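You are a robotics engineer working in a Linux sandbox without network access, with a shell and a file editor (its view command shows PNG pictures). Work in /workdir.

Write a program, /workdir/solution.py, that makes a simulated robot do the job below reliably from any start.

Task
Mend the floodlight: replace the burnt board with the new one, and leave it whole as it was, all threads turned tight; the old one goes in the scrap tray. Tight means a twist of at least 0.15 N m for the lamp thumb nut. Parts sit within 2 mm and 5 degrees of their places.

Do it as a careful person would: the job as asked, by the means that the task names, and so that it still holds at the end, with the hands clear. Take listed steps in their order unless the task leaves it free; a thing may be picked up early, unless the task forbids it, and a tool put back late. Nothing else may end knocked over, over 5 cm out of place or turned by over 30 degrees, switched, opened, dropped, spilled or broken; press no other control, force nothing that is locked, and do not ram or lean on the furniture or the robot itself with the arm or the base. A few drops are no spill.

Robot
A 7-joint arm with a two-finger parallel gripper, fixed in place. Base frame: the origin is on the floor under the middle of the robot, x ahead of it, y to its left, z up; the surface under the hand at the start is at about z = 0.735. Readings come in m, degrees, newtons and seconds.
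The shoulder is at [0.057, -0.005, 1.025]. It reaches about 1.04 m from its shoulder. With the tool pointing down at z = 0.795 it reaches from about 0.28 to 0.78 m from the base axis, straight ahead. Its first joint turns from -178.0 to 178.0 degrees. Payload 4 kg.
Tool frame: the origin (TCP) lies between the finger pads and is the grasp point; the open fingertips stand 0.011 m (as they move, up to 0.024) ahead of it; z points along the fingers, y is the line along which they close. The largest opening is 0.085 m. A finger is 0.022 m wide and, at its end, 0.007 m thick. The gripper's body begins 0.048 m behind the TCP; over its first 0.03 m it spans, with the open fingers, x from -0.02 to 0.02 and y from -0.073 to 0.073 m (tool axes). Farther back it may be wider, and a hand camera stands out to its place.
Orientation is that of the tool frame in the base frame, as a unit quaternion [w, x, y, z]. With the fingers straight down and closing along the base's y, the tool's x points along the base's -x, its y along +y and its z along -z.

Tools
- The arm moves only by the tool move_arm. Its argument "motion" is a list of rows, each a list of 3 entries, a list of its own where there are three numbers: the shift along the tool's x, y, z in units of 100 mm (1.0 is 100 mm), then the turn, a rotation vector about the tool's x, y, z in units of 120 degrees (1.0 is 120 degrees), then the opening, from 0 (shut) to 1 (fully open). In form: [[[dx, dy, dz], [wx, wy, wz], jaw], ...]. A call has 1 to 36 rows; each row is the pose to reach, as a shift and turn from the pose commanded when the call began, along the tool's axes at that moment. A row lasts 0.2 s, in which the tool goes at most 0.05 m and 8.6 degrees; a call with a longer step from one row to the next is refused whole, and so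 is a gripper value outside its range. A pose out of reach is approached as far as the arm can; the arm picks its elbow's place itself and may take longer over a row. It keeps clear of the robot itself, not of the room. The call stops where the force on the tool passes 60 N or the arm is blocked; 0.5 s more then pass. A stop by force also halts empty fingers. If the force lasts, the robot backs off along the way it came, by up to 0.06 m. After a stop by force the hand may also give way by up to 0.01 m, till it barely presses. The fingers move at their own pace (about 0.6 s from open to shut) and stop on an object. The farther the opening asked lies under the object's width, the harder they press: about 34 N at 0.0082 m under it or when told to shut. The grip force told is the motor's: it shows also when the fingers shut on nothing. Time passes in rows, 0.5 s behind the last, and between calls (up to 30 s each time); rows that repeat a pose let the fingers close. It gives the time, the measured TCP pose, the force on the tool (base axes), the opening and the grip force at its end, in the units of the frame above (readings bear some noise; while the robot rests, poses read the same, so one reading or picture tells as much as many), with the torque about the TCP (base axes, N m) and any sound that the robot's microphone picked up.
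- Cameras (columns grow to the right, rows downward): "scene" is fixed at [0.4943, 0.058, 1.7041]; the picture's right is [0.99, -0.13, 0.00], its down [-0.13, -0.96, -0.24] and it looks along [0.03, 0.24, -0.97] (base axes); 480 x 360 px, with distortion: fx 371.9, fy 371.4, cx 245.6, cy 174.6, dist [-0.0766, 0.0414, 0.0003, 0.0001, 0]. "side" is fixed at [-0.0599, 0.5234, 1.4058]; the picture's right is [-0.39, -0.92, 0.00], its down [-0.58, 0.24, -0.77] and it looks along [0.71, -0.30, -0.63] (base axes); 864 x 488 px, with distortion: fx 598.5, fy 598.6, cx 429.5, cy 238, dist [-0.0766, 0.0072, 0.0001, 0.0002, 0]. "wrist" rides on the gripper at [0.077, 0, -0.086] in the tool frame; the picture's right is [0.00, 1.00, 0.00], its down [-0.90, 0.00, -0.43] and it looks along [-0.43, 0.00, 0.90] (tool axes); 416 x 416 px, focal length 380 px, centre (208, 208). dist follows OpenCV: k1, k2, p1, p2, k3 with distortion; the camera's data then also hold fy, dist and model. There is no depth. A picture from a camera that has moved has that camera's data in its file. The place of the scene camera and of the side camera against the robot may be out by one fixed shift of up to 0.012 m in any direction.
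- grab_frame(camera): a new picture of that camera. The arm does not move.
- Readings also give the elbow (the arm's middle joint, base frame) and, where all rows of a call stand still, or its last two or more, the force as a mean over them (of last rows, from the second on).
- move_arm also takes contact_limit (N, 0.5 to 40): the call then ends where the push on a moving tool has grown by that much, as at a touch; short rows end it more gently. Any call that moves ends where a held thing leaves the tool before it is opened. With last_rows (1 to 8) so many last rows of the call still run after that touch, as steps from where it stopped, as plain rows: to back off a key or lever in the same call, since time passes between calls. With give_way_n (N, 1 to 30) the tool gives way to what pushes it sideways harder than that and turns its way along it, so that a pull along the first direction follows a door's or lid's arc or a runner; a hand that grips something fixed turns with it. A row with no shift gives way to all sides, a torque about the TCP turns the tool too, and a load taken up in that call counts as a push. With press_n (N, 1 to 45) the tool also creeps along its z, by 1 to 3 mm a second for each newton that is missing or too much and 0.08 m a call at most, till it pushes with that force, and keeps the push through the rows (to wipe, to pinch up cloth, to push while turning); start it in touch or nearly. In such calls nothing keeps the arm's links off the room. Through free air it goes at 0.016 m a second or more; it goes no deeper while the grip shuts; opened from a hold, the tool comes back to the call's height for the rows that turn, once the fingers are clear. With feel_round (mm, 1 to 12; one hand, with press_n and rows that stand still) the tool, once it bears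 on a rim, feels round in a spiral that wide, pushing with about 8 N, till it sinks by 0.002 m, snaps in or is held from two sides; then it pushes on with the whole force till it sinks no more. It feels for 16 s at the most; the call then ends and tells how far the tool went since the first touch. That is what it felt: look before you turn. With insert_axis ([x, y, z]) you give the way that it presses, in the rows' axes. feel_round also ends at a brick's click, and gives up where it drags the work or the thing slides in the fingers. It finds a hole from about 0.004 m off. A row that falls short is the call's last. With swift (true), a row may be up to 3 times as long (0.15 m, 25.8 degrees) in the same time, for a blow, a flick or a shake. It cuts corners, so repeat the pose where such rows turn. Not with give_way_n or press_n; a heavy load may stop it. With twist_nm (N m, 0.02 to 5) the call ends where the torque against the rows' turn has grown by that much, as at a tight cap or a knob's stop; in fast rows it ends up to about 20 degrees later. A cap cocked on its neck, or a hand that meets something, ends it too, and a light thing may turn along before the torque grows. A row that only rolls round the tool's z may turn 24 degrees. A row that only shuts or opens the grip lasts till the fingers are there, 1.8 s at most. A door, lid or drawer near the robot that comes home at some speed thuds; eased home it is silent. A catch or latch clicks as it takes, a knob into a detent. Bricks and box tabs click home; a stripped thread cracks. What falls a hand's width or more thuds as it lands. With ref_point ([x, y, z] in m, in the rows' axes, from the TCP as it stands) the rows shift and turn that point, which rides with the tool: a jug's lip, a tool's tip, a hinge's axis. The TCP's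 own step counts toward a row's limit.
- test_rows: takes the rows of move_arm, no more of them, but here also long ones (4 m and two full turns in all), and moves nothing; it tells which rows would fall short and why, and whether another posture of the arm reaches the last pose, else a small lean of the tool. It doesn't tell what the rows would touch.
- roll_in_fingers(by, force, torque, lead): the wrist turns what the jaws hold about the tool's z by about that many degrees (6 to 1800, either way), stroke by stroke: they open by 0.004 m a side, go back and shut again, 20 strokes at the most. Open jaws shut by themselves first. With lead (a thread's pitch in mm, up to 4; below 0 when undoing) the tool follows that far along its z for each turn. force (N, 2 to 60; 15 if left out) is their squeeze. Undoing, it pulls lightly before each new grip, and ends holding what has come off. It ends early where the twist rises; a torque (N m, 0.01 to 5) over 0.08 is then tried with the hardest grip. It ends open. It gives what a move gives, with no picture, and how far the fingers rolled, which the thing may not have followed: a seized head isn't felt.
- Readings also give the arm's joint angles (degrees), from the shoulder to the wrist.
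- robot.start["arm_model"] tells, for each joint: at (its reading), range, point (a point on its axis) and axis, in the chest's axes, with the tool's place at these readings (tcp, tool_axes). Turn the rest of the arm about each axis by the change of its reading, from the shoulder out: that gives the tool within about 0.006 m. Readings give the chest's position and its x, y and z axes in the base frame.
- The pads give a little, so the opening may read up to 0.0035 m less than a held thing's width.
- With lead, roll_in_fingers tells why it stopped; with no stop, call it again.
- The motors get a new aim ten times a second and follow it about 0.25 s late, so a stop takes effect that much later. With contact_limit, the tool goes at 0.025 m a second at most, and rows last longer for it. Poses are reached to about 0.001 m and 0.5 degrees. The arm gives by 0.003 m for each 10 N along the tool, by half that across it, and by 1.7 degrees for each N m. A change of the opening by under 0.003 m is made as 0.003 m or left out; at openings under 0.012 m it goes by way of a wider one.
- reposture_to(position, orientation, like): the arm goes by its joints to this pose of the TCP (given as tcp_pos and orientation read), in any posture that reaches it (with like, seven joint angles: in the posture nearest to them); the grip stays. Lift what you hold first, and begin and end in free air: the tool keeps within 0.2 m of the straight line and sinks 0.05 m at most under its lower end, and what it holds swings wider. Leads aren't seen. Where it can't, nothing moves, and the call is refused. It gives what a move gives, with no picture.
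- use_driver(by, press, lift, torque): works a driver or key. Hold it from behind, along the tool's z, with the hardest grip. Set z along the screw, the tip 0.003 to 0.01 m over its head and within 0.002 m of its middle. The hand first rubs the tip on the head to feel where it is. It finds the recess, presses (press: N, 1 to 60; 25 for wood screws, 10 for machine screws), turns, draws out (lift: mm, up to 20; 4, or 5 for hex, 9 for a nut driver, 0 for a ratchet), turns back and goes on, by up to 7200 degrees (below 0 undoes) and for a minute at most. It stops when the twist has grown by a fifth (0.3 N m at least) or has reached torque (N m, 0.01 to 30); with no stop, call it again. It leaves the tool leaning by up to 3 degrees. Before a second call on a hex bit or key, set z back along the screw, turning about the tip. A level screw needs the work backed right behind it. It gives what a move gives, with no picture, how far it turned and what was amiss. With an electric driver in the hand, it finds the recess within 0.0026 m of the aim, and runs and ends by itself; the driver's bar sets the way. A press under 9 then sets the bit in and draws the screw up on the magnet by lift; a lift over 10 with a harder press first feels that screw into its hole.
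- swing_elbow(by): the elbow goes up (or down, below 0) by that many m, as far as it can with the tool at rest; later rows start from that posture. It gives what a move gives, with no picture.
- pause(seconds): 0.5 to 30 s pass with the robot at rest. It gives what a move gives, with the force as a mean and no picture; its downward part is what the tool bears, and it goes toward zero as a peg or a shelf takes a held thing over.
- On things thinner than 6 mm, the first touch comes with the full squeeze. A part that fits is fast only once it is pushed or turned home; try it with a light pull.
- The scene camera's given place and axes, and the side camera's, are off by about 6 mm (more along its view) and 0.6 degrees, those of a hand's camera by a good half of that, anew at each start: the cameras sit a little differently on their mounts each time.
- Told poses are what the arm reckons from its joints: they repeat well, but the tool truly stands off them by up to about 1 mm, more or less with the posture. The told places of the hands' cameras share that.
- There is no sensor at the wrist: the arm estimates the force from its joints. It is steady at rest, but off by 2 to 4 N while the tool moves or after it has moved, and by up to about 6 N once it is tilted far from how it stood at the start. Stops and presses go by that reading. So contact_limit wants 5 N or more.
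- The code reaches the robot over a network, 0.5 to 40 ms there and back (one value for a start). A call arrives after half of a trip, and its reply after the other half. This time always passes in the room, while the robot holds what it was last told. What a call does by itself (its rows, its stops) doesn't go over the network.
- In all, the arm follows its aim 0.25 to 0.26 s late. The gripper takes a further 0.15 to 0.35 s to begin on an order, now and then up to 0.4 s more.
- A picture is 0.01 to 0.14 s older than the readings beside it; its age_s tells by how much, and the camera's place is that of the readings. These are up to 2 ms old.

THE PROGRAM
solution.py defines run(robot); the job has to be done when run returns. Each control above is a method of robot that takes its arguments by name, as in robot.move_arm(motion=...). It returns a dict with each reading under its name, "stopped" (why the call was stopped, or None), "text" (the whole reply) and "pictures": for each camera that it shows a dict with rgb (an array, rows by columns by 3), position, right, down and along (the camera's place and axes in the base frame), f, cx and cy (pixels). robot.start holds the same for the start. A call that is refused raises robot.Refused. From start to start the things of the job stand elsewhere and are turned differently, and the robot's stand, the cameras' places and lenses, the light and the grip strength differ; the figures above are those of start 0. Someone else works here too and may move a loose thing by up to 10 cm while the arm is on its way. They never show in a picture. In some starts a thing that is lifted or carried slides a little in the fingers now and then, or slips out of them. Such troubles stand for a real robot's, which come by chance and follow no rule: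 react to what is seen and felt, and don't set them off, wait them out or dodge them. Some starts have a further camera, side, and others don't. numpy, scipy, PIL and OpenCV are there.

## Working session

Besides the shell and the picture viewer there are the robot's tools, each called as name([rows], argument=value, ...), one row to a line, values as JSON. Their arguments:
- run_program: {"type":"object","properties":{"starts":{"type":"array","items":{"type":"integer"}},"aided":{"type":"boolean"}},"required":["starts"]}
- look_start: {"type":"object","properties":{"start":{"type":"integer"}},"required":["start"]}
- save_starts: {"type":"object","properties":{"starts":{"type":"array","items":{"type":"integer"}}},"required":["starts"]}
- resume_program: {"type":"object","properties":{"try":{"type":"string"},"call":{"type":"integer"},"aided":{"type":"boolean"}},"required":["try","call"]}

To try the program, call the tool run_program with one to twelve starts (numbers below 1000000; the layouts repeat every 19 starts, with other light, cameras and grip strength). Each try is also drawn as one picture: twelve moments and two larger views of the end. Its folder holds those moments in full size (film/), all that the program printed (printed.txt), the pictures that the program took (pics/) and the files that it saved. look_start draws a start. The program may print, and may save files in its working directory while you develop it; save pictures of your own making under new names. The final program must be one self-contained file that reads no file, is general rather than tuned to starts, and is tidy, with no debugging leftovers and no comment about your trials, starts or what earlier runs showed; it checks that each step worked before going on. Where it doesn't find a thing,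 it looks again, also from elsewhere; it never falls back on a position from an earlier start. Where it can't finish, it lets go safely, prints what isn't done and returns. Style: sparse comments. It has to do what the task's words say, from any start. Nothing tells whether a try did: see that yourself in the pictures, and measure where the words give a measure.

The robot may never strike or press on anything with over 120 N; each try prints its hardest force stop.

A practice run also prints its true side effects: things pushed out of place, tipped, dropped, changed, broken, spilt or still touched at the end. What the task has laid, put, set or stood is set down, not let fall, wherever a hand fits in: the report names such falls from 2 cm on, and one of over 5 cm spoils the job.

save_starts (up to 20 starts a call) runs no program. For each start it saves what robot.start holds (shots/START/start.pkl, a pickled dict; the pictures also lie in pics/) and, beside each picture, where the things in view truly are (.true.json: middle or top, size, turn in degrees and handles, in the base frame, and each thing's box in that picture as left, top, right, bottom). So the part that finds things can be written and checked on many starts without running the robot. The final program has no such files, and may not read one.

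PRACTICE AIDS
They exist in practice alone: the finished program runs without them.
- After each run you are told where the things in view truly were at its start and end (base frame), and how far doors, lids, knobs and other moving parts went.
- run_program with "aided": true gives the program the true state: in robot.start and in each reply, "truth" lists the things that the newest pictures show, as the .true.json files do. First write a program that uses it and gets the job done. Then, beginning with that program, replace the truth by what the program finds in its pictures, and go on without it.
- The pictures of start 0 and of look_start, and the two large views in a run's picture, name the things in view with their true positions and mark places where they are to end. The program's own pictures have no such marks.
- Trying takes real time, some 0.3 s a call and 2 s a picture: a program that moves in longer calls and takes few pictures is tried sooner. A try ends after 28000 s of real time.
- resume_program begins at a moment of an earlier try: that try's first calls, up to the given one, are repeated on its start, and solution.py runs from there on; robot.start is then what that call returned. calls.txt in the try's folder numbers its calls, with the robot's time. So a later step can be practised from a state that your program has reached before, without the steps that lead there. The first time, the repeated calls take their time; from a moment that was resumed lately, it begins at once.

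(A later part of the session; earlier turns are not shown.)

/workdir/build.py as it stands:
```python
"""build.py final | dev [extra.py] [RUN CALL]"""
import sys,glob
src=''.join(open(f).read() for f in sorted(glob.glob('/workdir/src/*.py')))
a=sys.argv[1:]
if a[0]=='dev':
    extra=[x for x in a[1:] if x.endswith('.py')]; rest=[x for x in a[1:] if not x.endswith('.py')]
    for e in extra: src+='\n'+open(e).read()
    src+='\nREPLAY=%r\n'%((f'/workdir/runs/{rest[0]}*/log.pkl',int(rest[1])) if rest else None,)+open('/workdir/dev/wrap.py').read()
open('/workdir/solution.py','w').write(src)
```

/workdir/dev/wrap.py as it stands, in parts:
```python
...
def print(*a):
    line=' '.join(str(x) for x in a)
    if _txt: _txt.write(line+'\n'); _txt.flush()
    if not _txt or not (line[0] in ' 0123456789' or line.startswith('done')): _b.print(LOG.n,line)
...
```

run_program(starts=[112,113,114,115,116,117])

```text
start 112: the program ran to its end; ended at 902 s after 373 calls; force stops 0; side effects: none; picture: runs/024_start112/film.png
truly, at the start (base frame, m): new board middle [0.465, 0.643, 0.749], turned -35.0 degrees; spacer plate middle [0.541, 0.47, 0.78], turned -45.0 degrees; reflector block middle [0.541, 0.47, 0.792], turned -45.0 degrees; cover pane middle [0.541, 0.47, 0.804], turned -45.0 degrees; front frame middle [0.541, 0.47, 0.811], turned -45.0 degrees; lamp thumb nut middle [0.506, 0.506, 0.822], turned -45.0 degrees; lamp thumb nut middle [0.576, 0.435, 0.822], turned -45.0 degrees; burnt board middle [0.541, 0.47, 0.775], turned -45.0 degrees; scrap tray top [0.689, 0.32, 0.739], turned -98.0 degrees
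truly, at the end (base frame, m): new board middle [0.541, 0.47, 0.775], turned -45.0 degrees; spacer plate middle [0.541, 0.47, 0.78], turned -45.0 degrees; reflector block middle [0.541, 0.471, 0.792], turned -45.0 degrees; cover pane middle [0.541, 0.47, 0.804], turned -45.0 degrees; front frame middle [0.541, 0.47, 0.811], turned -45.0 degrees; lamp thumb nut middle [0.506, 0.506, 0.822], turned 46.0 degrees; lamp thumb nut middle [0.576, 0.435, 0.822], turned 47.0 degrees; burnt board middle [0.689, 0.322, 0.741], turned -9.0 degrees; scrap tray top [0.689, 0.32, 0.739], turned -98.0 degrees; scrap tray middle [0.689, 0.32, 0.747], turned -98.0 degrees; ribbed parts rest middle [0.405, 0.557, 0.741], turned -35.0 degrees; leaflet middle [0.777, 0.68, 0.868], turned -44.0 degrees
truly, parts that move: blue shipping box right side turns from 90 (shut) to 0 (open) degrees: 0 at the start, 0 to 0 on the way, 0 at the end; blue shipping box right back ear turns from 90 (shut) to 0 (open) degrees: 0 at the start, 0 to 0 on the way, 0 at the end; blue shipping box right front ear turns from 90 (shut) to 0 (open) degrees: -0 at the start, -0 to -0 on the way, -0 at the end; blue shipping box right lid wing turns from 90 (shut) to 0 (open) degrees: 0 at the start, 0 to 0 on the way, 0 at the end
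done: find the things
done: take off the thumb nut
done: take off the thumb nut
done: take off the front frame
done: take off the cover pane
done: take off the reflector block
done: take off the spacer plate
done: lay the burnt board in the scrap tray
done: put on the new board
done: put on the spacer plate
done: put on the reflector block
done: put on the cover pane
done: put on the front frame
done: screw the thumb nut tight
done: screw the thumb nut tight
The floodlight is mended.

start 113: the program ran to its end; ended at 857 s after 378 calls; force stops 0; side effects: none; picture: runs/024_start113/film.png
truly, at the start (base frame, m): new board middle [0.39, 0.409, 0.749], turned -62.0 degrees; spacer plate middle [0.47, 0.258, 0.78], turned -45.0 degrees; reflector block middle [0.47, 0.258, 0.792], turned -45.0 degrees; cover pane middle [0.47, 0.258, 0.804], turned -45.0 degrees; front frame middle [0.47, 0.258, 0.811], turned -45.0 degrees; lamp thumb nut middle [0.435, 0.293, 0.822], turned -45.0 degrees; lamp thumb nut middle [0.506, 0.223, 0.822], turned -45.0 degrees; burnt board middle [0.47, 0.258, 0.775], turned -45.0 degrees; scrap tray top [0.607, 0.177, 0.739], turned -42.0 degrees; o-ring tin middle [0.202, 0.47, 0.744], turned -37.0 degrees; blue shipping box right front ear middle [0.088, 0.483, 0.736], turned to -0.0 degrees (shut 90.0, open 0.0); ribbed parts rest middle [0.297, 0.36, 0.741], turned -62.0 degrees; blue shipping box right side middle [0.15, 0.545, 0.736], turned to 0.0 degrees (shut 90.0, open 0.0); blue shipping box inner wall middle [-0.031, 0.528, 0.736], turned to -0.0 degrees (shut 90.0, open 0.0); blue shipping box wall top middle [-0.012, 0.547, 0.736], turned to -0.0 degrees (shut 90.0, open 0.0); spare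 cell case middle [0.279, 0.548, 0.744], turned -49.0 degrees
truly, at the end (base frame, m): new board middle [0.47, 0.259, 0.775], turned -45.0 degrees; spacer plate middle [0.47, 0.257, 0.78], turned -45.0 degrees; reflector block middle [0.47, 0.258, 0.792], turned -45.0 degrees; cover pane middle [0.47, 0.258, 0.804], turned -45.0 degrees; front frame middle [0.47, 0.259, 0.811], turned -45.0 degrees; lamp thumb nut middle [0.435, 0.293, 0.822], turned 60.0 degrees; lamp thumb nut middle [0.506, 0.223, 0.822], turned 47.0 degrees; burnt board middle [0.607, 0.177, 0.741], turned -132.0 degrees; scrap tray top [0.607, 0.177, 0.739], turned -42.0 degrees; scrap tray middle [0.607, 0.177, 0.747], turned -42.0 degrees; ribbed parts rest middle [0.298, 0.361, 0.741], turned -62.0 degrees; leaflet middle [0.686, 0.497, 0.868], turned -49.0 degrees
truly, parts that move: blue shipping box right front ear turns from 90 (shut) to 0 (open) degrees: -0 at the start, -0 to -0 on the way, -0 at the end; blue shipping box right side turns from 90 (shut) to 0 (open) degrees: 0 at the start, 0 to 0 on the way, 0 at the end; blue shipping box inner wall turns from 90 (shut) to 0 (open) degrees: -0 at the start, -0 to -0 on the way, -0 at the end; blue shipping box wall top turns from 90 (shut) to 0 (open) degrees: -0 at the start, -0 to -0 on the way, -0 at the end; blue shipping box right back ear turns from 90 (shut) to 0 (open) degrees: 0 at the start, 0 to 0 on the way, 0 at the end; blue shipping box right lid wing turns from 90 (shut) to 0 (open) degrees: 0 at the start, 0 to 0 on the way, 0 at the end; blue shipping box back wall turns from 90 (shut) to 0 (open) degrees: -0 at the start, -0 to -0 on the way, -0 at the end
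done: find the things
done: take off the thumb nut
done: take off the thumb nut
done: take off the front frame
done: take off the cover pane
done: take off the reflector block
done: take off the spacer plate
done: lay the burnt board in the scrap tray
done: put on the new board
done: put on the spacer plate
done: put on the reflector block
done: put on the cover pane
done: put on the front frame
done: screw the thumb nut tight
done: screw the thumb nut tight
The floodlight is mended.

start 114: the program ran to its end; ended at 880 s after 372 calls; force stops 0; side effects: none; picture: runs/024_start114/film.png
truly, at the start (base frame, m): new board middle [0.463, 0.49, 0.749], turned -43.0 degrees; spacer plate middle [0.541, 0.258, 0.78], turned -45.0 degrees; reflector block middle [0.541, 0.258, 0.792], turned -45.0 degrees; cover pane middle [0.541, 0.258, 0.804], turned -45.0 degrees; front frame middle [0.541, 0.258, 0.811], turned -45.0 degrees; lamp thumb nut middle [0.506, 0.293, 0.822], turned -45.0 degrees; lamp thumb nut middle [0.576, 0.223, 0.822], turned -45.0 degrees; burnt board middle [0.541, 0.258, 0.775], turned -45.0 degrees; scrap tray top [0.722, 0.148, 0.739], turned -47.0 degrees
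truly, at the end (base frame, m): new board middle [0.542, 0.258, 0.775], turned -45.0 degrees; spacer plate middle [0.542, 0.258, 0.78], turned -45.0 degrees; reflector block middle [0.542, 0.258, 0.792], turned -45.0 degrees; cover pane middle [0.541, 0.258, 0.804], turned -45.0 degrees; front frame middle [0.542, 0.258, 0.811], turned -45.0 degrees; lamp thumb nut middle [0.506, 0.293, 0.822], turned 36.0 degrees; lamp thumb nut middle [0.576, 0.223, 0.822], turned 44.0 degrees; burnt board middle [0.721, 0.148, 0.741], turned -137.0 degrees; scrap tray top [0.722, 0.148, 0.739], turned -47.0 degrees; scrap tray middle [0.722, 0.148, 0.747], turned -47.0 degrees; ribbed parts rest middle [0.392, 0.414, 0.741], turned -43.0 degrees; leaflet middle [0.713, 0.528, 0.868], turned -46.0 degrees
truly, parts that move: blue shipping box right side turns from 90 (shut) to 0 (open) degrees: 0 at the start, 0 to 0 on the way, 0 at the end; blue shipping box right back ear turns from 90 (shut) to 0 (open) degrees: 0 at the start, 0 to 0 on the way, 0 at the end; blue shipping box right front ear turns from 90 (shut) to 0 (open) degrees: -0 at the start, -0 to -0 on the way, -0 at the end; blue shipping box right lid wing turns from 90 (shut) to 0 (open) degrees: 0 at the start, 0 to 0 on the way, 0 at the end; blue shipping box front wall turns from 90 (shut) to 0 (open) degrees: -0 at the start, -0 to -0 on the way, -0 at the end
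done: find the things
done: take off the thumb nut
done: take off the thumb nut
done: take off the front frame
done: take off the cover pane
done: take off the reflector block
done: take off the spacer plate
done: lay the burnt board in the scrap tray
done: put on the new board
done: put on the spacer plate
done: put on the reflector block
done: put on the cover pane
done: put on the front frame
done: screw the thumb nut tight
done: screw the thumb nut tight
The floodlight is mended.

start 115: the program ran to its end; ended at 868 s after 369 calls; force stops 0; side effects: none; picture: runs/024_start115/film.png
truly, at the start (base frame, m): new board middle [0.524, 0.519, 0.749], turned -33.0 degrees; spacer plate middle [0.576, 0.293, 0.78], turned -45.0 degrees; reflector block middle [0.576, 0.293, 0.792], turned -45.0 degrees; cover pane middle [0.576, 0.293, 0.804], turned -45.0 degrees; front frame middle [0.576, 0.293, 0.811], turned -45.0 degrees; lamp thumb nut middle [0.541, 0.329, 0.822], turned -45.0 degrees; lamp thumb nut middle [0.612, 0.258, 0.822], turned -45.0 degrees; burnt board middle [0.576, 0.293, 0.775], turned -45.0 degrees; scrap tray top [0.643, 0.116, 0.739], turned -62.0 degrees; o-ring tin middle [0.308, 0.506, 0.744], turned -37.0 degrees; blue shipping box right front ear middle [0.194, 0.519, 0.736], turned to -0.0 degrees (shut 90.0, open 0.0); ribbed parts rest middle [0.467, 0.431, 0.741], turned -33.0 degrees; blue shipping box right side middle [0.256, 0.58, 0.736], turned to 0.0 degrees (shut 90.0, open 0.0); spare cell case middle [0.385, 0.583, 0.744], turned -49.0 degrees; blue shipping box inner wall middle [0.075, 0.563, 0.736], turned to -0.0 degrees (shut 90.0, open 0.0); blue shipping box right back ear middle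 [0.316, 0.641, 0.736], turned to 0.0 degrees (shut 90.0, open 0.0)
truly, at the end (base frame, m): new board middle [0.577, 0.293, 0.775], turned -45.0 degrees; spacer plate middle [0.577, 0.293, 0.78], turned -45.0 degrees; reflector block middle [0.577, 0.293, 0.792], turned -45.0 degrees; cover pane middle [0.576, 0.293, 0.804], turned -45.0 degrees; front frame middle [0.577, 0.293, 0.811], turned -45.0 degrees; lamp thumb nut middle [0.541, 0.329, 0.822], turned 34.0 degrees; lamp thumb nut middle [0.612, 0.258, 0.822], turned 36.0 degrees; burnt board middle [0.641, 0.115, 0.741], turned -152.0 degrees; scrap tray top [0.642, 0.116, 0.739], turned -62.0 degrees; scrap tray middle [0.642, 0.116, 0.747], turned -62.0 degrees; ribbed parts rest middle [0.468, 0.431, 0.741], turned -33.0 degrees; leaflet middle [0.837, 0.48, 0.868], turned -53.0 degrees
truly, parts that move: blue shipping box right front ear turns from 90 (shut) to 0 (open) degrees: -0 at the start, -0 to -0 on the way, -0 at the end; blue shipping box right side turns from 90 (shut) to 0 (open) degrees: 0 at the start, 0 to 0 on the way, 0 at the end; blue shipping box inner wall turns from 90 (shut) to 0 (open) degrees: -0 at the start, -0 to -0 on the way, -0 at the end; blue shipping box right back ear turns from 90 (shut) to 0 (open) degrees: 0 at the start, 0 to 0 on the way, 0 at the end; blue shipping box right lid wing turns from 90 (shut) to 0 (open) degrees: 0 at the start, 0 to 0 on the way, 0 at the end
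done: find the things
done: take off the thumb nut
done: take off the thumb nut
done: take off the front frame
done: take off the cover pane
done: take off the reflector block
done: take off the spacer plate
done: lay the burnt board in the scrap tray
done: put on the new board
done: put on the spacer plate
done: put on the reflector block
done: put on the cover pane
done: put on the front frame
done: screw the thumb nut tight
done: screw the thumb nut tight
The floodlight is mended.

start 116: the program ran to its end; ended at 877 s after 379 calls; force stops 0; side effects: none; picture: runs/024_start116/film.png
truly, at the start (base frame, m): new board middle [0.396, 0.522, 0.749], turned -55.0 degrees; spacer plate middle [0.4, 0.329, 0.78], turned -45.0 degrees; reflector block middle [0.4, 0.329, 0.792], turned -45.0 degrees; cover pane middle [0.4, 0.329, 0.804], turned -45.0 degrees; front frame middle [0.4, 0.329, 0.811], turned -45.0 degrees; lamp thumb nut middle [0.364, 0.364, 0.822], turned -45.0 degrees; lamp thumb nut middle [0.435, 0.293, 0.822], turned -45.0 degrees; burnt board middle [0.4, 0.329, 0.775], turned -45.0 degrees; scrap tray top [0.585, 0.237, 0.739], turned -25.0 degrees; scrap tray middle [0.585, 0.237, 0.747], turned -25.0 degrees; ribbed parts rest middle [0.31, 0.462, 0.741], turned -55.0 degrees
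truly, at the end (base frame, m): new board middle [0.4, 0.329, 0.775], turned -45.0 degrees; spacer plate middle [0.4, 0.329, 0.78], turned -45.0 degrees; reflector block middle [0.4, 0.329, 0.792], turned -45.0 degrees; cover pane middle [0.4, 0.328, 0.804], turned -45.0 degrees; front frame middle [0.4, 0.328, 0.811], turned -45.0 degrees; lamp thumb nut middle [0.364, 0.364, 0.822], turned 54.0 degrees; lamp thumb nut middle [0.435, 0.293, 0.822], turned 56.0 degrees; burnt board middle [0.585, 0.237, 0.741], turned -115.0 degrees; scrap tray top [0.586, 0.237, 0.739], turned -25.0 degrees; scrap tray middle [0.586, 0.237, 0.747], turned -25.0 degrees; ribbed parts rest middle [0.31, 0.462, 0.741], turned -55.0 degrees; leaflet middle [0.676, 0.526, 0.868], turned -45.0 degrees
truly, parts that move: blue shipping box right side turns from 90 (shut) to 0 (open) degrees: 0 at the start, 0 to 0 on the way, 0 at the end; blue shipping box right back ear turns from 90 (shut) to 0 (open) degrees: 0 at the start, 0 to 0 on the way, 0 at the end; blue shipping box right front ear turns from 90 (shut) to 0 (open) degrees: -0 at the start, -0 to -0 on the way, -0 at the end; blue shipping box right lid wing turns from 90 (shut) to 0 (open) degrees: 0 at the start, 0 to 0 on the way, 0 at the end
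done: find the things
done: take off the thumb nut
done: take off the thumb nut
done: take off the front frame
done: take off the cover pane
done: take off the reflector block
done: take off the spacer plate
done: lay the burnt board in the scrap tray
done: put on the new board
done: put on the spacer plate
done: put on the reflector block
done: put on the cover pane
Looking again: the front frame slipped out of the fingers.
done: put on the front frame
done: screw the thumb nut tight
done: screw the thumb nut tight
The floodlight is mended.

start 117: the program ran to its end; ended at 871 s after 356 calls; force stops 0; side effects: none; picture: runs/024_start117/film.png
truly, at the start (base frame, m): new board middle [0.453, 0.476, 0.749], turned -54.0 degrees; spacer plate middle [0.541, 0.329, 0.78], turned -45.0 degrees; reflector block middle [0.541, 0.329, 0.792], turned -45.0 degrees; cover pane middle [0.541, 0.329, 0.804], turned -45.0 degrees; front frame middle [0.541, 0.329, 0.811], turned -45.0 degrees; lamp thumb nut middle [0.506, 0.364, 0.822], turned -45.0 degrees; lamp thumb nut middle [0.576, 0.293, 0.822], turned -45.0 degrees; burnt board middle [0.541, 0.329, 0.775], turned -45.0 degrees; scrap tray top [0.668, 0.216, 0.739], turned -24.0 degrees; ribbed parts rest middle [0.368, 0.414, 0.741], turned -54.0 degrees; scrap tray middle [0.668, 0.216, 0.747], turned -24.0 degrees
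truly, at the end (base frame, m): new board middle [0.541, 0.329, 0.775], turned -45.0 degrees; spacer plate middle [0.541, 0.329, 0.78], turned -45.0 degrees; reflector block middle [0.541, 0.329, 0.792], turned -45.0 degrees; cover pane middle [0.541, 0.329, 0.804], turned -45.0 degrees; front frame middle [0.541, 0.33, 0.811], turned -45.0 degrees; lamp thumb nut middle [0.506, 0.364, 0.822], turned 44.0 degrees; lamp thumb nut middle [0.576, 0.293, 0.822], turned 38.0 degrees; burnt board middle [0.669, 0.217, 0.741], turned -114.0 degrees; scrap tray top [0.668, 0.216, 0.739], turned -24.0 degrees; scrap tray middle [0.668, 0.216, 0.747], turned -24.0 degrees; leaflet middle [0.806, 0.454, 0.868], turned -42.0 degrees; ribbed parts rest middle [0.368, 0.415, 0.741], turned -54.0 degrees
truly, parts that move: blue shipping box right side turns from 90 (shut) to 0 (open) degrees: 0 at the start, 0 to 0 on the way, 0 at the end; blue shipping box right back ear turns from 90 (shut) to 0 (open) degrees: 0 at the start, 0 to 0 on the way, 0 at the end; blue shipping box right lid wing turns from 90 (shut) to 0 (open) degrees: 0 at the start, 0 to 0 on the way, 0 at the end; blue shipping box right front ear turns from 90 (shut) to 0 (open) degrees: -0 at the start, -0 to -0 on the way, -0 at the end; blue shipping box inner wall turns from 90 (shut) to 0 (open) degrees: -0 at the start, -0 to -0 on the way, -0 at the end
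done: find the things
done: take off the thumb nut
done: take off the thumb nut
done: take off the front frame
done: take off the cover pane
done: take off the reflector block
done: take off the spacer plate
done: lay the burnt board in the scrap tray
done: put on the new board
done: put on the spacer plate
done: put on the reflector block
done: put on the cover pane
done: put on the front frame
done: screw the thumb nut tight
done: screw the thumb nut tight
The floodlight is mended.
```

View /workdir/runs/024_start116/film.png

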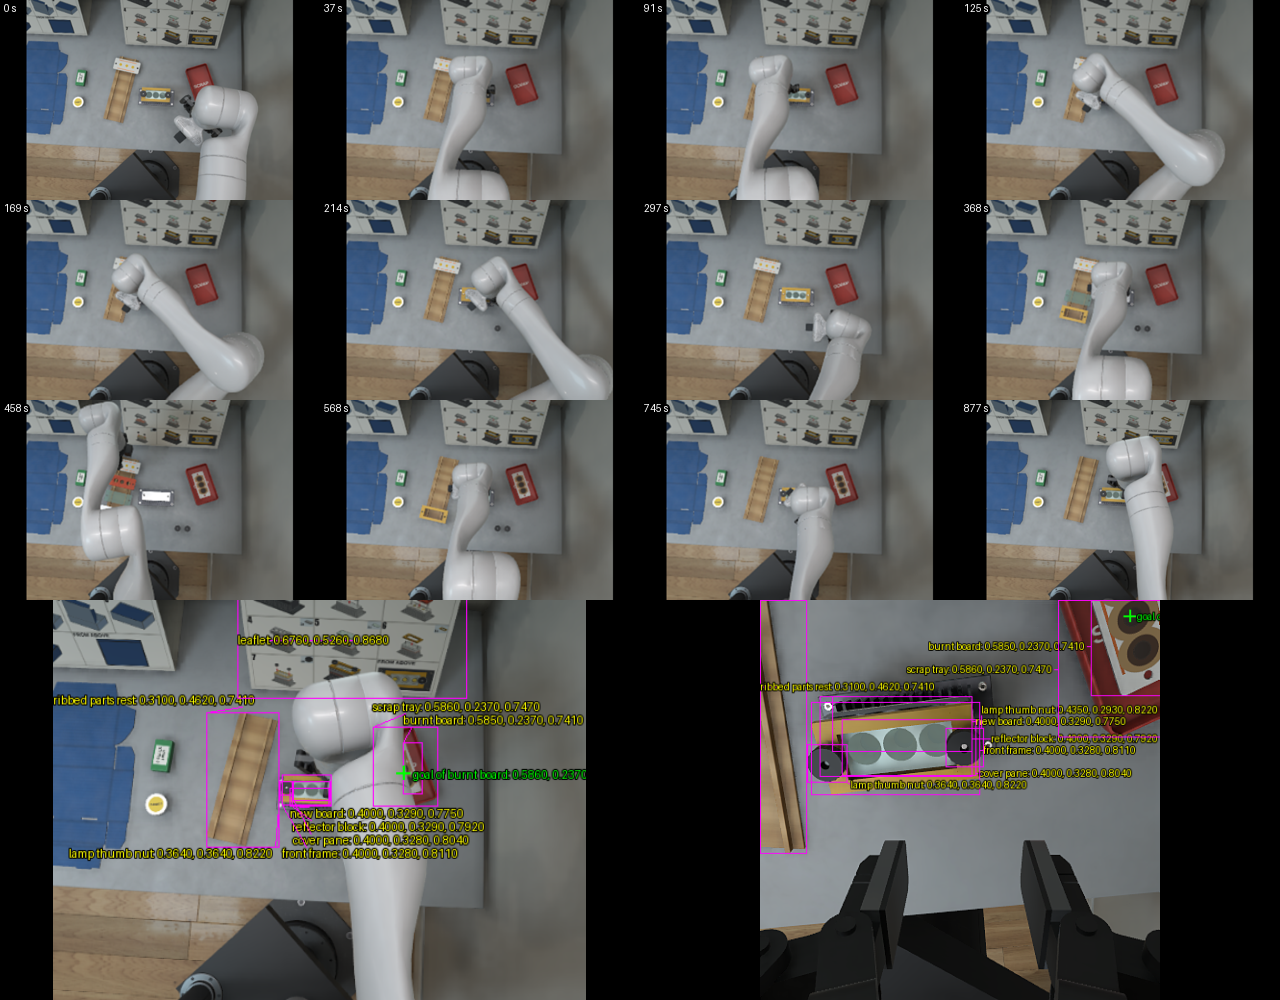

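```bash
cd /workdir && sed -n 205,216p solution.py | cat -A | cut -c1-100; tail -c 50 src/1_geometry.py | cat -A; head -3 src/2_vision.py | cat -A
```

```text
NUT_BODIES = [[(x - 10.5, -10.5, 0.5), (x + 10.5, 10.5, 13.5)] for x in (-50, 50)]$
LAMP = Shape("floodlight", (154, 72, 80),$
             [e for e in slab(116, 56, 8, 1.5) + WINDOW if np.hypot(abs(e[0]) - 50, e[1]) > 14]$
             + knob(-50, 14) + knob(50, 14) + SCREWS,$
             {"yellow": dots(range(-30, 31, 10), (-23, 23)),$
              "dark": [(x + dx, y, 14) for x, y, _ in NUT_FACE for dx in (-50, 50)]},$
             [STACK_BODY] + NUT_BODIES)$
LAMP_FOOT = Shape("floodlight's foot", (154, 72, 80), SCREWS, {"dark": dots((-72, 72), (-12, 0, 12),
                  [STACK_BODY])$
$
$
$
0, 12), -76)},$
                  [STACK_BODY])$
$
$
$
$
class View:$
    """A picture with the pose of its camera."""$
```

```bash
cd /workdir && python3 - <<'E'
p='src/2_vision.py'; s=open(p).read()
open(p,'w').write('# ---------------------------------------------------------------- vision\n'+s)
E
python3 build.py final && python3 - <<'E'
import re
s=open('/workdir/solution.py').read()
print([s[:m.start()].count('\n') for m in re.finditer(r'\n\n\n\n',s)], max(map(len,s.splitlines())))
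E
sed -n 208,220p solution.py; ls v | head -50; ls runs/024_start116 runs/024_start116/film; ls runs/024_start116/pics | head -20
```

```text
[212] 120
             + knob(-50, 14) + knob(50, 14) + SCREWS,
             {"yellow": dots(range(-30, 31, 10), (-23, 23)),
              "dark": [(x + dx, y, 14) for x, y, _ in NUT_FACE for dx in (-50, 50)]},
             [STACK_BODY] + NUT_BODIES)
LAMP_FOOT = Shape("floodlight's foot", (154, 72, 80), SCREWS, {"dark": dots((-72, 72), (-12, 0, 12), -76)},
                  [STACK_BODY])



# ---------------------------------------------------------------- vision

class View:
    """A picture with the pose of its camera."""
card.png
m.png
sc_a.png
sc_b.png
runs/024_start116:
calls.txt
film
film.png
pics
printed.txt
solution.py

runs/024_start116/film:
00_0s.png
01_37s.png
02_91s.png
03_125s.png
04_169s.png
05_214s.png
06_297s.png
07_368s.png
08_458s.png
09_568s.png
10_745s.png
11_877s.png
000_scene.json
000_scene.png
000_side.json
000_side.png
000_wrist.json
000_wrist.png
004_wrist.json
004_wrist.png
006_wrist.json
006_wrist.png
010_wrist.json
010_wrist.png
014_wrist.json
014_wrist.png
016_wrist.json
016_wrist.png
020_wrist.json
020_wrist.png
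023_wrist.json
023_wrist.png
```

View /workdir/start0/pics/000_side.png

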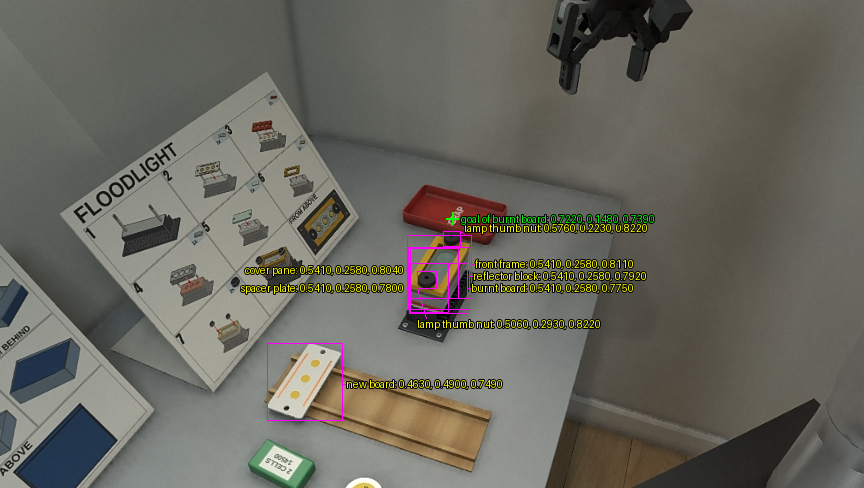

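```bash
cd /workdir && python3 - <<'E'
p='src/1_geometry.py'; s=open(p).read()
open(p,'w').write(s.rstrip('\n')+'\n\n\n')
E
python3 build.py final && python3 - <<'E'
import re,ast
s=open('/workdir/solution.py').read()
print([s[:m.start()].count('\n') for m in re.finditer(r'\n\n\n\n',s)], max(map(len,s.splitlines())))
print(ast.dump(ast.parse(s))==ast.dump(ast.parse(open('/workdir/runs/024_start116/solution.py').read())))
E
rm final_024.py; cp solution.py final_025.py; md5sum solution.py
```

```text
[] 120
True
4ce27b511a762df6cecff96ed57cd05d  solution.py
```

run_program(starts=[118,119,120,121,122,123])

```text
start 118: the program ran to its end; ended at 538 s after 227 calls; force stops 0; side effects: none; picture: runs/025_start118/film.png
truly, at the start (base frame, m): new board middle [0.47, 0.595, 0.749], turned -55.0 degrees; spacer plate middle [0.47, 0.4, 0.78], turned -45.0 degrees; reflector block middle [0.47, 0.4, 0.792], turned -45.0 degrees; cover pane middle [0.47, 0.4, 0.804], turned -45.0 degrees; front frame middle [0.47, 0.4, 0.811], turned -45.0 degrees; lamp thumb nut middle [0.435, 0.435, 0.822], turned -45.0 degrees; lamp thumb nut middle [0.506, 0.364, 0.822], turned -45.0 degrees; burnt board middle [0.47, 0.4, 0.775], turned -45.0 degrees; scrap tray top [0.667, 0.364, 0.739], turned -61.0 degrees
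truly, at the end (base frame, m): new board middle [0.47, 0.595, 0.749], turned -55.0 degrees; spacer plate middle [0.408, 0.552, 0.75], turned -54.0 degrees; reflector block middle [0.288, 0.468, 0.764], turned -54.0 degrees; cover pane middle [0.348, 0.51, 0.75], turned -55.0 degrees; front frame middle [0.289, 0.468, 0.751], turned -54.0 degrees; lamp thumb nut middle [0.448, 0.239, 0.742], turned 32.0 degrees; lamp thumb nut middle [0.477, 0.208, 0.742], turned 48.0 degrees; burnt board middle [0.653, 0.36, 0.741], turned -151.0 degrees; scrap tray top [0.667, 0.365, 0.739], turned -61.0 degrees; scrap tray middle [0.667, 0.365, 0.747], turned -61.0 degrees; leaflet middle [0.746, 0.605, 0.868], turned -44.0 degrees; ribbed parts rest middle [0.385, 0.534, 0.741], turned -55.0 degrees
truly, parts that move: blue shipping box right side turns from 90 (shut) to 0 (open) degrees: 0 at the start, 0 to 0 on the way, 0 at the end; blue shipping box right back ear turns from 90 (shut) to 0 (open) degrees: 0 at the start, 0 to 0 on the way, 0 at the end; blue shipping box right front ear turns from 90 (shut) to 0 (open) degrees: -0 at the start, -0 to -0 on the way, -0 at the end; blue shipping box right lid wing turns from 90 (shut) to 0 (open) degrees: 0 at the start, 0 to 0 on the way, 0 at the end; blue shipping box front wall turns from 90 (shut) to 0 (open) degrees: -0 at the start, -0 to -0 on the way, -0 at the end
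done: find the things
done: take off the thumb nut
done: take off the thumb nut
done: take off the front frame
done: take off the cover pane
done: take off the reflector block
done: take off the spacer plate
Not done, from this step on: lay the burnt board in the scrap tray (the scrap tray can't be found).

start 119: the program ran to its end; ended at 838 s after 364 calls; force stops 0; side effects: none; picture: runs/025_start119/film.png
truly, at the start (base frame, m): new board middle [0.321, 0.552, 0.749], turned -65.0 degrees; spacer plate middle [0.4, 0.4, 0.78], turned -45.0 degrees; reflector block middle [0.4, 0.4, 0.792], turned -45.0 degrees; cover pane middle [0.4, 0.4, 0.804], turned -45.0 degrees; front frame middle [0.4, 0.4, 0.811], turned -45.0 degrees; lamp thumb nut middle [0.364, 0.435, 0.822], turned -45.0 degrees; lamp thumb nut middle [0.435, 0.364, 0.822], turned -45.0 degrees; burnt board middle [0.4, 0.4, 0.775], turned -45.0 degrees; scrap tray top [0.531, 0.214, 0.739], turned -62.0 degrees; ribbed parts rest middle [0.226, 0.507, 0.741], turned -65.0 degrees; scrap tray middle [0.531, 0.214, 0.747], turned -62.0 degrees
truly, at the end (base frame, m): new board middle [0.4, 0.4, 0.775], turned -45.0 degrees; spacer plate middle [0.4, 0.399, 0.78], turned -45.0 degrees; reflector block middle [0.399, 0.399, 0.792], turned -45.0 degrees; cover pane middle [0.4, 0.399, 0.804], turned -45.0 degrees; front frame middle [0.399, 0.399, 0.811], turned -45.0 degrees; lamp thumb nut middle [0.364, 0.435, 0.822], turned 50.0 degrees; lamp thumb nut middle [0.435, 0.364, 0.822], turned 45.0 degrees; burnt board middle [0.53, 0.213, 0.741], turned -152.0 degrees; scrap tray top [0.531, 0.214, 0.739], turned -62.0 degrees; scrap tray middle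 [0.531, 0.214, 0.747], turned -62.0 degrees; ribbed parts rest middle [0.226, 0.507, 0.741], turned -65.0 degrees; leaflet middle [0.723, 0.527, 0.868], turned -54.0 degrees
truly, parts that move: blue shipping box right side turns from 90 (shut) to 0 (open) degrees: 0 at the start, 0 to 0 on the way, 0 at the end; blue shipping box right back ear turns from 90 (shut) to 0 (open) degrees: 0 at the start, 0 to 0 on the way, 0 at the end; blue shipping box right lid wing turns from 90 (shut) to 0 (open) degrees: 0 at the start, 0 to 0 on the way, 0 at the end; blue shipping box right front ear turns from 90 (shut) to 0 (open) degrees: -0 at the start, -0 to -0 on the way, -0 at the end; blue shipping box inner wall turns from 90 (shut) to 0 (open) degrees: -0 at the start, -0 to -0 on the way, -0 at the end
done: find the things
done: take off the thumb nut
done: take off the thumb nut
done: take off the front frame
done: take off the cover pane
done: take off the reflector block
done: take off the spacer plate
done: lay the burnt board in the scrap tray
done: put on the new board
done: put on the spacer plate
done: put on the reflector block
done: put on the cover pane
done: put on the front frame
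done: screw the thumb nut tight
done: screw the thumb nut tight
The floodlight is mended.

start 120: the program ran to its end; ended at 862 s after 359 calls; force stops 0; side effects: none; picture: runs/025_start120/film.png
truly, at the start (base frame, m): new board middle [0.433, 0.581, 0.749], turned -62.0 degrees; spacer plate middle [0.435, 0.435, 0.78], turned -45.0 degrees; reflector block middle [0.435, 0.435, 0.792], turned -45.0 degrees; cover pane middle [0.435, 0.435, 0.804], turned -45.0 degrees; front frame middle [0.435, 0.435, 0.811], turned -45.0 degrees; lamp thumb nut middle [0.4, 0.47, 0.822], turned -45.0 degrees; lamp thumb nut middle [0.47, 0.4, 0.822], turned -45.0 degrees; burnt board middle [0.435, 0.435, 0.775], turned -45.0 degrees; scrap tray top [0.565, 0.373, 0.739], turned -23.0 degrees; scrap tray middle [0.565, 0.373, 0.747], turned -23.0 degrees; ribbed parts rest middle [0.34, 0.532, 0.741], turned -62.0 degrees
truly, at the end (base frame, m): new board middle [0.435, 0.435, 0.775], turned -45.0 degrees; spacer plate middle [0.435, 0.435, 0.78], turned -45.0 degrees; reflector block middle [0.435, 0.434, 0.792], turned -45.0 degrees; cover pane middle [0.435, 0.435, 0.804], turned -45.0 degrees; front frame middle [0.435, 0.434, 0.811], turned -46.0 degrees; lamp thumb nut middle [0.4, 0.47, 0.822], turned 38.0 degrees; lamp thumb nut middle [0.47, 0.4, 0.822], turned 43.0 degrees; burnt board middle [0.565, 0.373, 0.741], turned -112.0 degrees; scrap tray top [0.565, 0.373, 0.739], turned -23.0 degrees; scrap tray middle [0.565, 0.373, 0.747], turned -23.0 degrees; ribbed parts rest middle [0.34, 0.532, 0.741], turned -62.0 degrees; leaflet middle [0.693, 0.608, 0.868], turned -39.0 degrees
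truly, parts that move: blue shipping box right side turns from 90 (shut) to 0 (open) degrees: 0 at the start, 0 to 0 on the way, 0 at the end; blue shipping box right back ear turns from 90 (shut) to 0 (open) degrees: 0 at the start, 0 to 0 on the way, 0 at the end; blue shipping box right front ear turns from 90 (shut) to 0 (open) degrees: -0 at the start, -0 to -0 on the way, -0 at the end; blue shipping box right lid wing turns from 90 (shut) to 0 (open) degrees: 0 at the start, 0 to 0 on the way, 0 at the end
done: find the things
done: take off the thumb nut
done: take off the thumb nut
done: take off the front frame
done: take off the cover pane
done: take off the reflector block
done: take off the spacer plate
done: lay the burnt board in the scrap tray
done: put on the new board
done: put on the spacer plate
done: put on the reflector block
done: put on the cover pane
done: put on the front frame
done: screw the thumb nut tight
done: screw the thumb nut tight
The floodlight is mended.

start 121: the program ran to its end; ended at 847 s after 366 calls; force stops 0; side effects: none; picture: runs/025_start121/film.png
truly, at the start (base frame, m): new board middle [0.345, 0.601, 0.749], turned -40.0 degrees; spacer plate middle [0.47, 0.4, 0.78], turned -45.0 degrees; reflector block middle [0.47, 0.4, 0.792], turned -45.0 degrees; cover pane middle [0.47, 0.4, 0.804], turned -45.0 degrees; front frame middle [0.47, 0.4, 0.811], turned -45.0 degrees; lamp thumb nut middle [0.435, 0.435, 0.822], turned -45.0 degrees; lamp thumb nut middle [0.506, 0.364, 0.822], turned -45.0 degrees; burnt board middle [0.47, 0.4, 0.775], turned -45.0 degrees; scrap tray top [0.614, 0.331, 0.739], turned -41.0 degrees; scrap tray middle [0.614, 0.331, 0.747], turned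 -41.0 degrees
truly, at the end (base frame, m): new board middle [0.471, 0.4, 0.775], turned -45.0 degrees; spacer plate middle [0.471, 0.4, 0.78], turned -45.0 degrees; reflector block middle [0.471, 0.4, 0.792], turned -45.0 degrees; cover pane middle [0.471, 0.4, 0.804], turned -45.0 degrees; front frame middle [0.471, 0.4, 0.811], turned -45.0 degrees; lamp thumb nut middle [0.435, 0.435, 0.822], turned 55.0 degrees; lamp thumb nut middle [0.506, 0.364, 0.822], turned 44.0 degrees; burnt board middle [0.614, 0.331, 0.741], turned -131.0 degrees; scrap tray top [0.615, 0.332, 0.739], turned -41.0 degrees; scrap tray middle [0.615, 0.332, 0.747], turned -41.0 degrees; leaflet middle [0.742, 0.554, 0.868], turned -53.0 degrees; ribbed parts rest middle [0.277, 0.521, 0.741], turned -40.0 degrees
truly, parts that move: blue shipping box right side turns from 90 (shut) to 0 (open) degrees: 0 at the start, 0 to 0 on the way, 0 at the end; blue shipping box right back ear turns from 90 (shut) to 0 (open) degrees: 0 at the start, 0 to 0 on the way, 0 at the end; blue shipping box right lid wing turns from 90 (shut) to 0 (open) degrees: 0 at the start, 0 to 0 on the way, 0 at the end; blue shipping box right front ear turns from 90 (shut) to 0 (open) degrees: -0 at the start, -0 to -0 on the way, -0 at the end; blue shipping box inner wall turns from 90 (shut) to 0 (open) degrees: -0 at the start, -0 to -0 on the way, -0 at the end; blue shipping box front wall turns from 90 (shut) to 0 (open) degrees: -0 at the start, -0 to -0 on the way, -0 at the end
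done: find the things
done: take off the thumb nut
done: take off the thumb nut
done: take off the front frame
done: take off the cover pane
done: take off the reflector block
done: take off the spacer plate
done: lay the burnt board in the scrap tray
done: put on the new board
done: put on the spacer plate
done: put on the reflector block
done: put on the cover pane
done: put on the front frame
done: screw the thumb nut tight
done: screw the thumb nut tight
The floodlight is mended.

start 122: the program ran to its end; ended at 866 s after 375 calls; force stops 0; side effects: none; picture: runs/025_start122/film.png
truly, at the start (base frame, m): new board middle [0.453, 0.436, 0.749], turned -44.0 degrees; spacer plate middle [0.541, 0.258, 0.78], turned -45.0 degrees; reflector block middle [0.541, 0.258, 0.792], turned -45.0 degrees; cover pane middle [0.541, 0.258, 0.804], turned -45.0 degrees; front frame middle [0.541, 0.258, 0.811], turned -45.0 degrees; lamp thumb nut middle [0.506, 0.293, 0.822], turned -45.0 degrees; lamp thumb nut middle [0.576, 0.223, 0.822], turned -45.0 degrees; burnt board middle [0.541, 0.258, 0.775], turned -45.0 degrees; scrap tray top [0.652, 0.113, 0.739], turned -27.0 degrees; ribbed parts rest middle [0.38, 0.361, 0.741], turned -44.0 degrees; o-ring tin middle [0.272, 0.47, 0.744], turned -37.0 degrees; spare cell case middle [0.35, 0.548, 0.744], turned -49.0 degrees; blue shipping box right front ear middle [0.159, 0.483, 0.736], turned to -0.0 degrees (shut 90.0, open 0.0); blue shipping box right side middle [0.221, 0.545, 0.736], turned to 0.0 degrees (shut 90.0, open 0.0); blue shipping box right back ear middle [0.281, 0.605, 0.736], turned to 0.0 degrees (shut 90.0, open 0.0); blue shipping box front wall middle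 [0.078, 0.566, 0.736], turned to -0.0 degrees (shut 90.0, open 0.0)
truly, at the end (base frame, m): new board middle [0.541, 0.258, 0.775], turned -45.0 degrees; spacer plate middle [0.542, 0.258, 0.78], turned -45.0 degrees; reflector block middle [0.541, 0.258, 0.792], turned -45.0 degrees; cover pane middle [0.541, 0.258, 0.804], turned -45.0 degrees; front frame middle [0.541, 0.258, 0.811], turned -45.0 degrees; lamp thumb nut middle [0.506, 0.293, 0.822], turned 73.0 degrees; lamp thumb nut middle [0.576, 0.223, 0.822], turned 48.0 degrees; burnt board middle [0.652, 0.113, 0.741], turned -117.0 degrees; scrap tray top [0.652, 0.113, 0.739], turned -27.0 degrees; scrap tray middle [0.652, 0.113, 0.747], turned -27.0 degrees; leaflet middle [0.807, 0.41, 0.868], turned -50.0 degrees; ribbed parts rest middle [0.38, 0.361, 0.741], turned -44.0 degrees
truly, parts that move: blue shipping box right front ear turns from 90 (shut) to 0 (open) degrees: -0 at the start, -0 to -0 on the way, -0 at the end; blue shipping box right side turns from 90 (shut) to 0 (open) degrees: 0 at the start, 0 to 0 on the way, 0 at the end; blue shipping box right back ear turns from 90 (shut) to 0 (open) degrees: 0 at the start, 0 to 0 on the way, 0 at the end; blue shipping box front wall turns from 90 (shut) to 0 (open) degrees: -0 at the start, -0 to -0 on the way, -0 at the end; blue shipping box right lid wing turns from 90 (shut) to 0 (open) degrees: 0 at the start, 0 to 0 on the way, 0 at the end; blue shipping box inner wall turns from 90 (shut) to 0 (open) degrees: -0 at the start, -0 to -0 on the way, -0 at the end
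done: find the things
done: take off the thumb nut
done: take off the thumb nut
done: take off the front frame
done: take off the cover pane
done: take off the reflector block
done: take off the spacer plate
done: lay the burnt board in the scrap tray
done: put on the new board
done: put on the spacer plate
done: put on the reflector block
done: put on the cover pane
done: put on the front frame
done: screw the thumb nut tight
done: screw the thumb nut tight
The floodlight is mended.

start 123: the program ran to its end; ended at 854 s after 372 calls; force stops 0; side effects: none; picture: runs/025_start123/film.png
truly, at the start (base frame, m): new board middle [0.489, 0.436, 0.749], turned -57.0 degrees; spacer plate middle [0.541, 0.258, 0.78], turned -45.0 degrees; reflector block middle [0.541, 0.258, 0.792], turned -45.0 degrees; cover pane middle [0.541, 0.258, 0.804], turned -45.0 degrees; front frame middle [0.541, 0.258, 0.811], turned -45.0 degrees; lamp thumb nut middle [0.506, 0.293, 0.822], turned -45.0 degrees; lamp thumb nut middle [0.576, 0.223, 0.822], turned -45.0 degrees; burnt board middle [0.541, 0.258, 0.775], turned -45.0 degrees; scrap tray top [0.663, 0.167, 0.739], turned -62.0 degrees
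truly, at the end (base frame, m): new board middle [0.542, 0.258, 0.775], turned -45.0 degrees; spacer plate middle [0.541, 0.258, 0.78], turned -45.0 degrees; reflector block middle [0.541, 0.259, 0.792], turned -45.0 degrees; cover pane middle [0.541, 0.258, 0.804], turned -45.0 degrees; front frame middle [0.541, 0.258, 0.811], turned -45.0 degrees; lamp thumb nut middle [0.506, 0.293, 0.822], turned 57.0 degrees; lamp thumb nut middle [0.576, 0.223, 0.822], turned 49.0 degrees; burnt board middle [0.663, 0.166, 0.741], turned -152.0 degrees; scrap tray top [0.665, 0.167, 0.739], turned -62.0 degrees; scrap tray middle [0.665, 0.167, 0.747], turned -62.0 degrees; leaflet middle [0.731, 0.466, 0.868], turned -42.0 degrees; ribbed parts rest middle [0.401, 0.379, 0.741], turned -57.0 degrees
truly, parts that move: blue shipping box right side turns from 90 (shut) to 0 (open) degrees: 0 at the start, 0 to 0 on the way, 0 at the end; blue shipping box right back ear turns from 90 (shut) to 0 (open) degrees: 0 at the start, 0 to 0 on the way, 0 at the end; blue shipping box right front ear turns from 90 (shut) to 0 (open) degrees: -0 at the start, -0 to -0 on the way, -0 at the end; blue shipping box wall top turns from 90 (shut) to 0 (open) degrees: -0 at the start, -0 to -0 on the way, -0 at the end; blue shipping box right lid wing turns from 90 (shut) to 0 (open) degrees: 0 at the start, 0 to 0 on the way, 0 at the end
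done: find the things
done: take off the thumb nut
done: take off the thumb nut
done: take off the front frame
done: take off the cover pane
done: take off the reflector block
done: take off the spacer plate
done: lay the burnt board in the scrap tray
done: put on the new board
done: put on the spacer plate
done: put on the reflector block
done: put on the cover pane
done: put on the front frame
done: screw the thumb nut tight
done: screw the thumb nut tight
The floodlight is mended.
```

```bash
cd /workdir && cat vt.py && tail -75 runs/025_start118/calls.txt | cut -c1-170 && ls runs/025_start118/pics | grep png | tail -22
```

```text
import pickle,glob,sys,time
exec(''.join(open(f).read() for f in sorted(glob.glob('/workdir/src/*.py'))))
np.set_printoptions(suppress=True,linewidth=160)
def quatR(q): return Rotation.from_quat([q[1],q[2],q[3],q[0]]).as_matrix()
def load(run):
    log=pickle.load(open(glob.glob(f'runs/{run}*')[0]+'/log.pkl','rb'))
    return {r['n']:dict(r,tag=t[4:]) for t,r in log if t.startswith('pic')}
MOUNT=Pose([0.07717,0.00002,-0.08532],Rotation.from_euler('xyz',[-25.46,-0.02,89.91],degrees=True).as_matrix())
def mk(r,corr=np.zeros(6),margin=3,cast=np.array([0.972,1.012,1.016])):
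    v=View(r['pictures']['wrist'],cast); v.camera=v.told.nudged(corr); v.tool=v.told@MOUNT.inv()
    hide_fingers(v,v.tool,r['state']['grip_width'],margin); return v
class Run:
    """views of a logged try of the real program"""
    def __init__(s,name):
        s.log=pickle.load(open(sorted(glob.glob(f"/workdir/runs/{name}*"))[0]+'/log.pkl','rb')); st=s.log[0][2]
        s.mount=Pose(st['tcp_pos'],quatR(st['orientation'])).inv()@View(st['pictures']['wrist']).told
        s.pics=[n for n,l in enumerate(s.log) if l[0]=='grab_frame' and 'wrist' in l[2]['pictures']]
        s.cast=View(s.log[s.pics[0]][2]['pictures']['wrist']).cast; s.err=None
    def view(s,n):
        v=View(s.log[n][2]['pictures']['wrist'],s.cast); v.tool=v.told@s.mount.inv()
        if s.err is not None: v.camera=v.told.nudged(s.err)
        k=n
        while s.log[k][0]=='grab_frame': k-=1
        hide_fingers(v,v.tool,s.log[k][2]['grip_width'],10 if s.err is None else 3); return v
    def calibrate(s,z=0.815):
        s.err=None
        s.cal=[n for n in s.pics if 'measure_lamp' in s.log[n][3]]
        g=detect(s.view(s.cal[0]),LAMP,[z],freedom(z=5))[0].pose.at_height(z)
        if abs(wrap(g.yaw-135))>90: g=g@level((0,0,0),180)
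        s.err,s.lamp,s.res=calibrate([s.view(n) for n in s.cal],g); return s
def draw(v,items,sc=2,txt=''):
    im=cv2.resize(np.clip(v.image*(0.6+0.4*v.clear[...,None])+(1-v.clear[...,None])*np.array([0,0,60]),0,255).astype('u1')[:,:,::-1],None,fx=sc,fy=sc,interpolation=cv2.INTER_CUBIC)
    for sh,pose in items:
        e=measure_edges(v,sh,pose,3)
        if not len(e.points): continue
        for q,o,w in zip(v.project(pose.of(e.points)),e.offsets,e.weights):
            cv2.circle(im,tuple(np.round((q+.5)*sc-.5).astype(int).tolist()),1 if sc>1 else 0,(0,255,0) if abs(o)<1.1 and w>.5 else (0,0,255),-1)
    cv2.putText(im,txt,(3,14),0,0.5,(0,255,255),1)
    return im
def sheet(ims,nc,f='v/m.png'):
    h=max(i.shape[0] for i in ims); w=max(i.shape[1] for i in ims)
    ims=[cv2.copyMakeBorder(i,0,h-i.shape[0],0,w-i.shape[1],0) for i in ims]
    while len(ims)%nc: ims.append(ims[0]*0)
    cv2.imwrite(f,np.vstack([np.hstack(ims[i:i+nc]) for i in range(0,len(ims),nc)]))
def fs(s): return f'{(s.pose.p*1000).round(2)} yaw {s.pose.yaw:.2f} tilt {s.pose.tilt:.1f} e{s.edges:.2f} c{s.colour:.2f} v{s.share_in_view:.2f}'
import re
class Try(Run):
    """a logged try with its calibration taken from log.txt"""
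    def __init__(s,name):
        super().__init__(name); s.dir=sorted(glob.glob(f"/workdir/runs/{name}*"))[0]; s.txt=open(s.dir+'/log.txt').read()
        c=[l for l in s.txt.split('\n') if 'calibrate' in l][-1]; x=[float(t) for t in re.findall(r'-?\d+\.?\d*',c)]
        s.err=np.array([*np.array(x[:3])*MM,*np.radians(x[3:6])]); s.lamp=level(np.array(x[6:9])*MM,x[9])
    def fits(s,n):
        out=[]; on=False
        for l in s.txt.split('\n'):
            m=re.match(r'(\d+) ',l)
            if m: on=int(m[1])==n
            elif on and ('fit' in l or 'detect' in l):
                m=re.match(r' *(?:fit|detect) (\D+?) (?:[\d.]+s )?\[(.*?)\] y(\S+)',l)
                if m: out.append((SH[m[1]],level(np.array(m[2].split(),float)*MM,float(m[3]))))
        return out
SH={v.name:v for v in list(globals().values()) if isinstance(v,Shape)}
153 416.8 s grab_frame
154 417.8 s move_arm
155 419.9 s move_arm
156 419.9 s grab_frame
157 421.6 s move_arm
158 425.1 s move_arm
159 427.3 s move_arm
160 427.3 s grab_frame
161 428.2 s move_arm
162 431.6 s move_arm
163 435.8 s move_arm
164 437.7 s move_arm
165 439.1 s move_arm
166 440.5 s move_arm
167 440.5 s grab_frame
168 442.4 s move_arm
169 445.5 s move_arm
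170 445.5 s grab_frame
171 447.0 s move_arm
172 449.2 s move_arm
173 449.2 s grab_frame
174 450.9 s move_arm
175 454.9 s move_arm
176 457.1 s move_arm
177 458.9 s move_arm
178 459.0 s grab_frame
179 460.7 s move_arm
180 462.2 s move_arm
181 462.2 s grab_frame
182 464.9 s move_arm
183 466.8 s move_arm
184 466.8 s grab_frame
185 469.4 s move_arm
186 471.1 s move_arm
187 471.1 s grab_frame
188 474.4 s move_arm
189 476.7 s move_arm
190 479.0 s move_arm
191 479.0 s grab_frame
192 482.0 s move_arm
193 482.0 s grab_frame
194 484.2 s move_arm
195 485.8 s move_arm
196 485.8 s grab_frame
197 488.7 s move_arm
198 488.7 s grab_frame
199 491.4 s move_arm
200 492.9 s move_arm
201 493.0 s grab_frame
202 495.6 s move_arm
203 497.1 s move_arm
204 497.1 s grab_frame
205 500.4 s move_arm
206 500.4 s grab_frame
207 503.4 s move_arm
208 503.4 s grab_frame
209 506.2 s move_arm
210 508.1 s move_arm
211 508.2 s grab_frame
212 511.3 s move_arm
213 511.3 s grab_frame
214 514.4 s move_arm
215 516.0 s swing_elbow
216 516.0 s grab_frame
217 518.6 s move_arm
218 518.6 s grab_frame
219 521.4 s move_arm
220 523.1 s move_arm
221 526.8 s move_arm
222 531.0 s move_arm
223 532.7 s move_arm
224 534.2 s move_arm
225 535.5 s move_arm
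226 536.6 s move_arm
227 538.1 s move_arm
184_wrist.png
187_wrist.png
191_wrist.png
199_wrist.png
202_wrist.png
205_wrist.png
211_wrist.png
214_wrist.png
217_wrist.png
220_wrist.png
225_wrist.png
227_wrist.png
230_wrist.png
232_wrist.png
235_wrist.png
238_wrist.png
240_wrist.png
242_wrist.png
246_wrist.png
248_wrist.png
251_wrist.png
253_wrist.png
```

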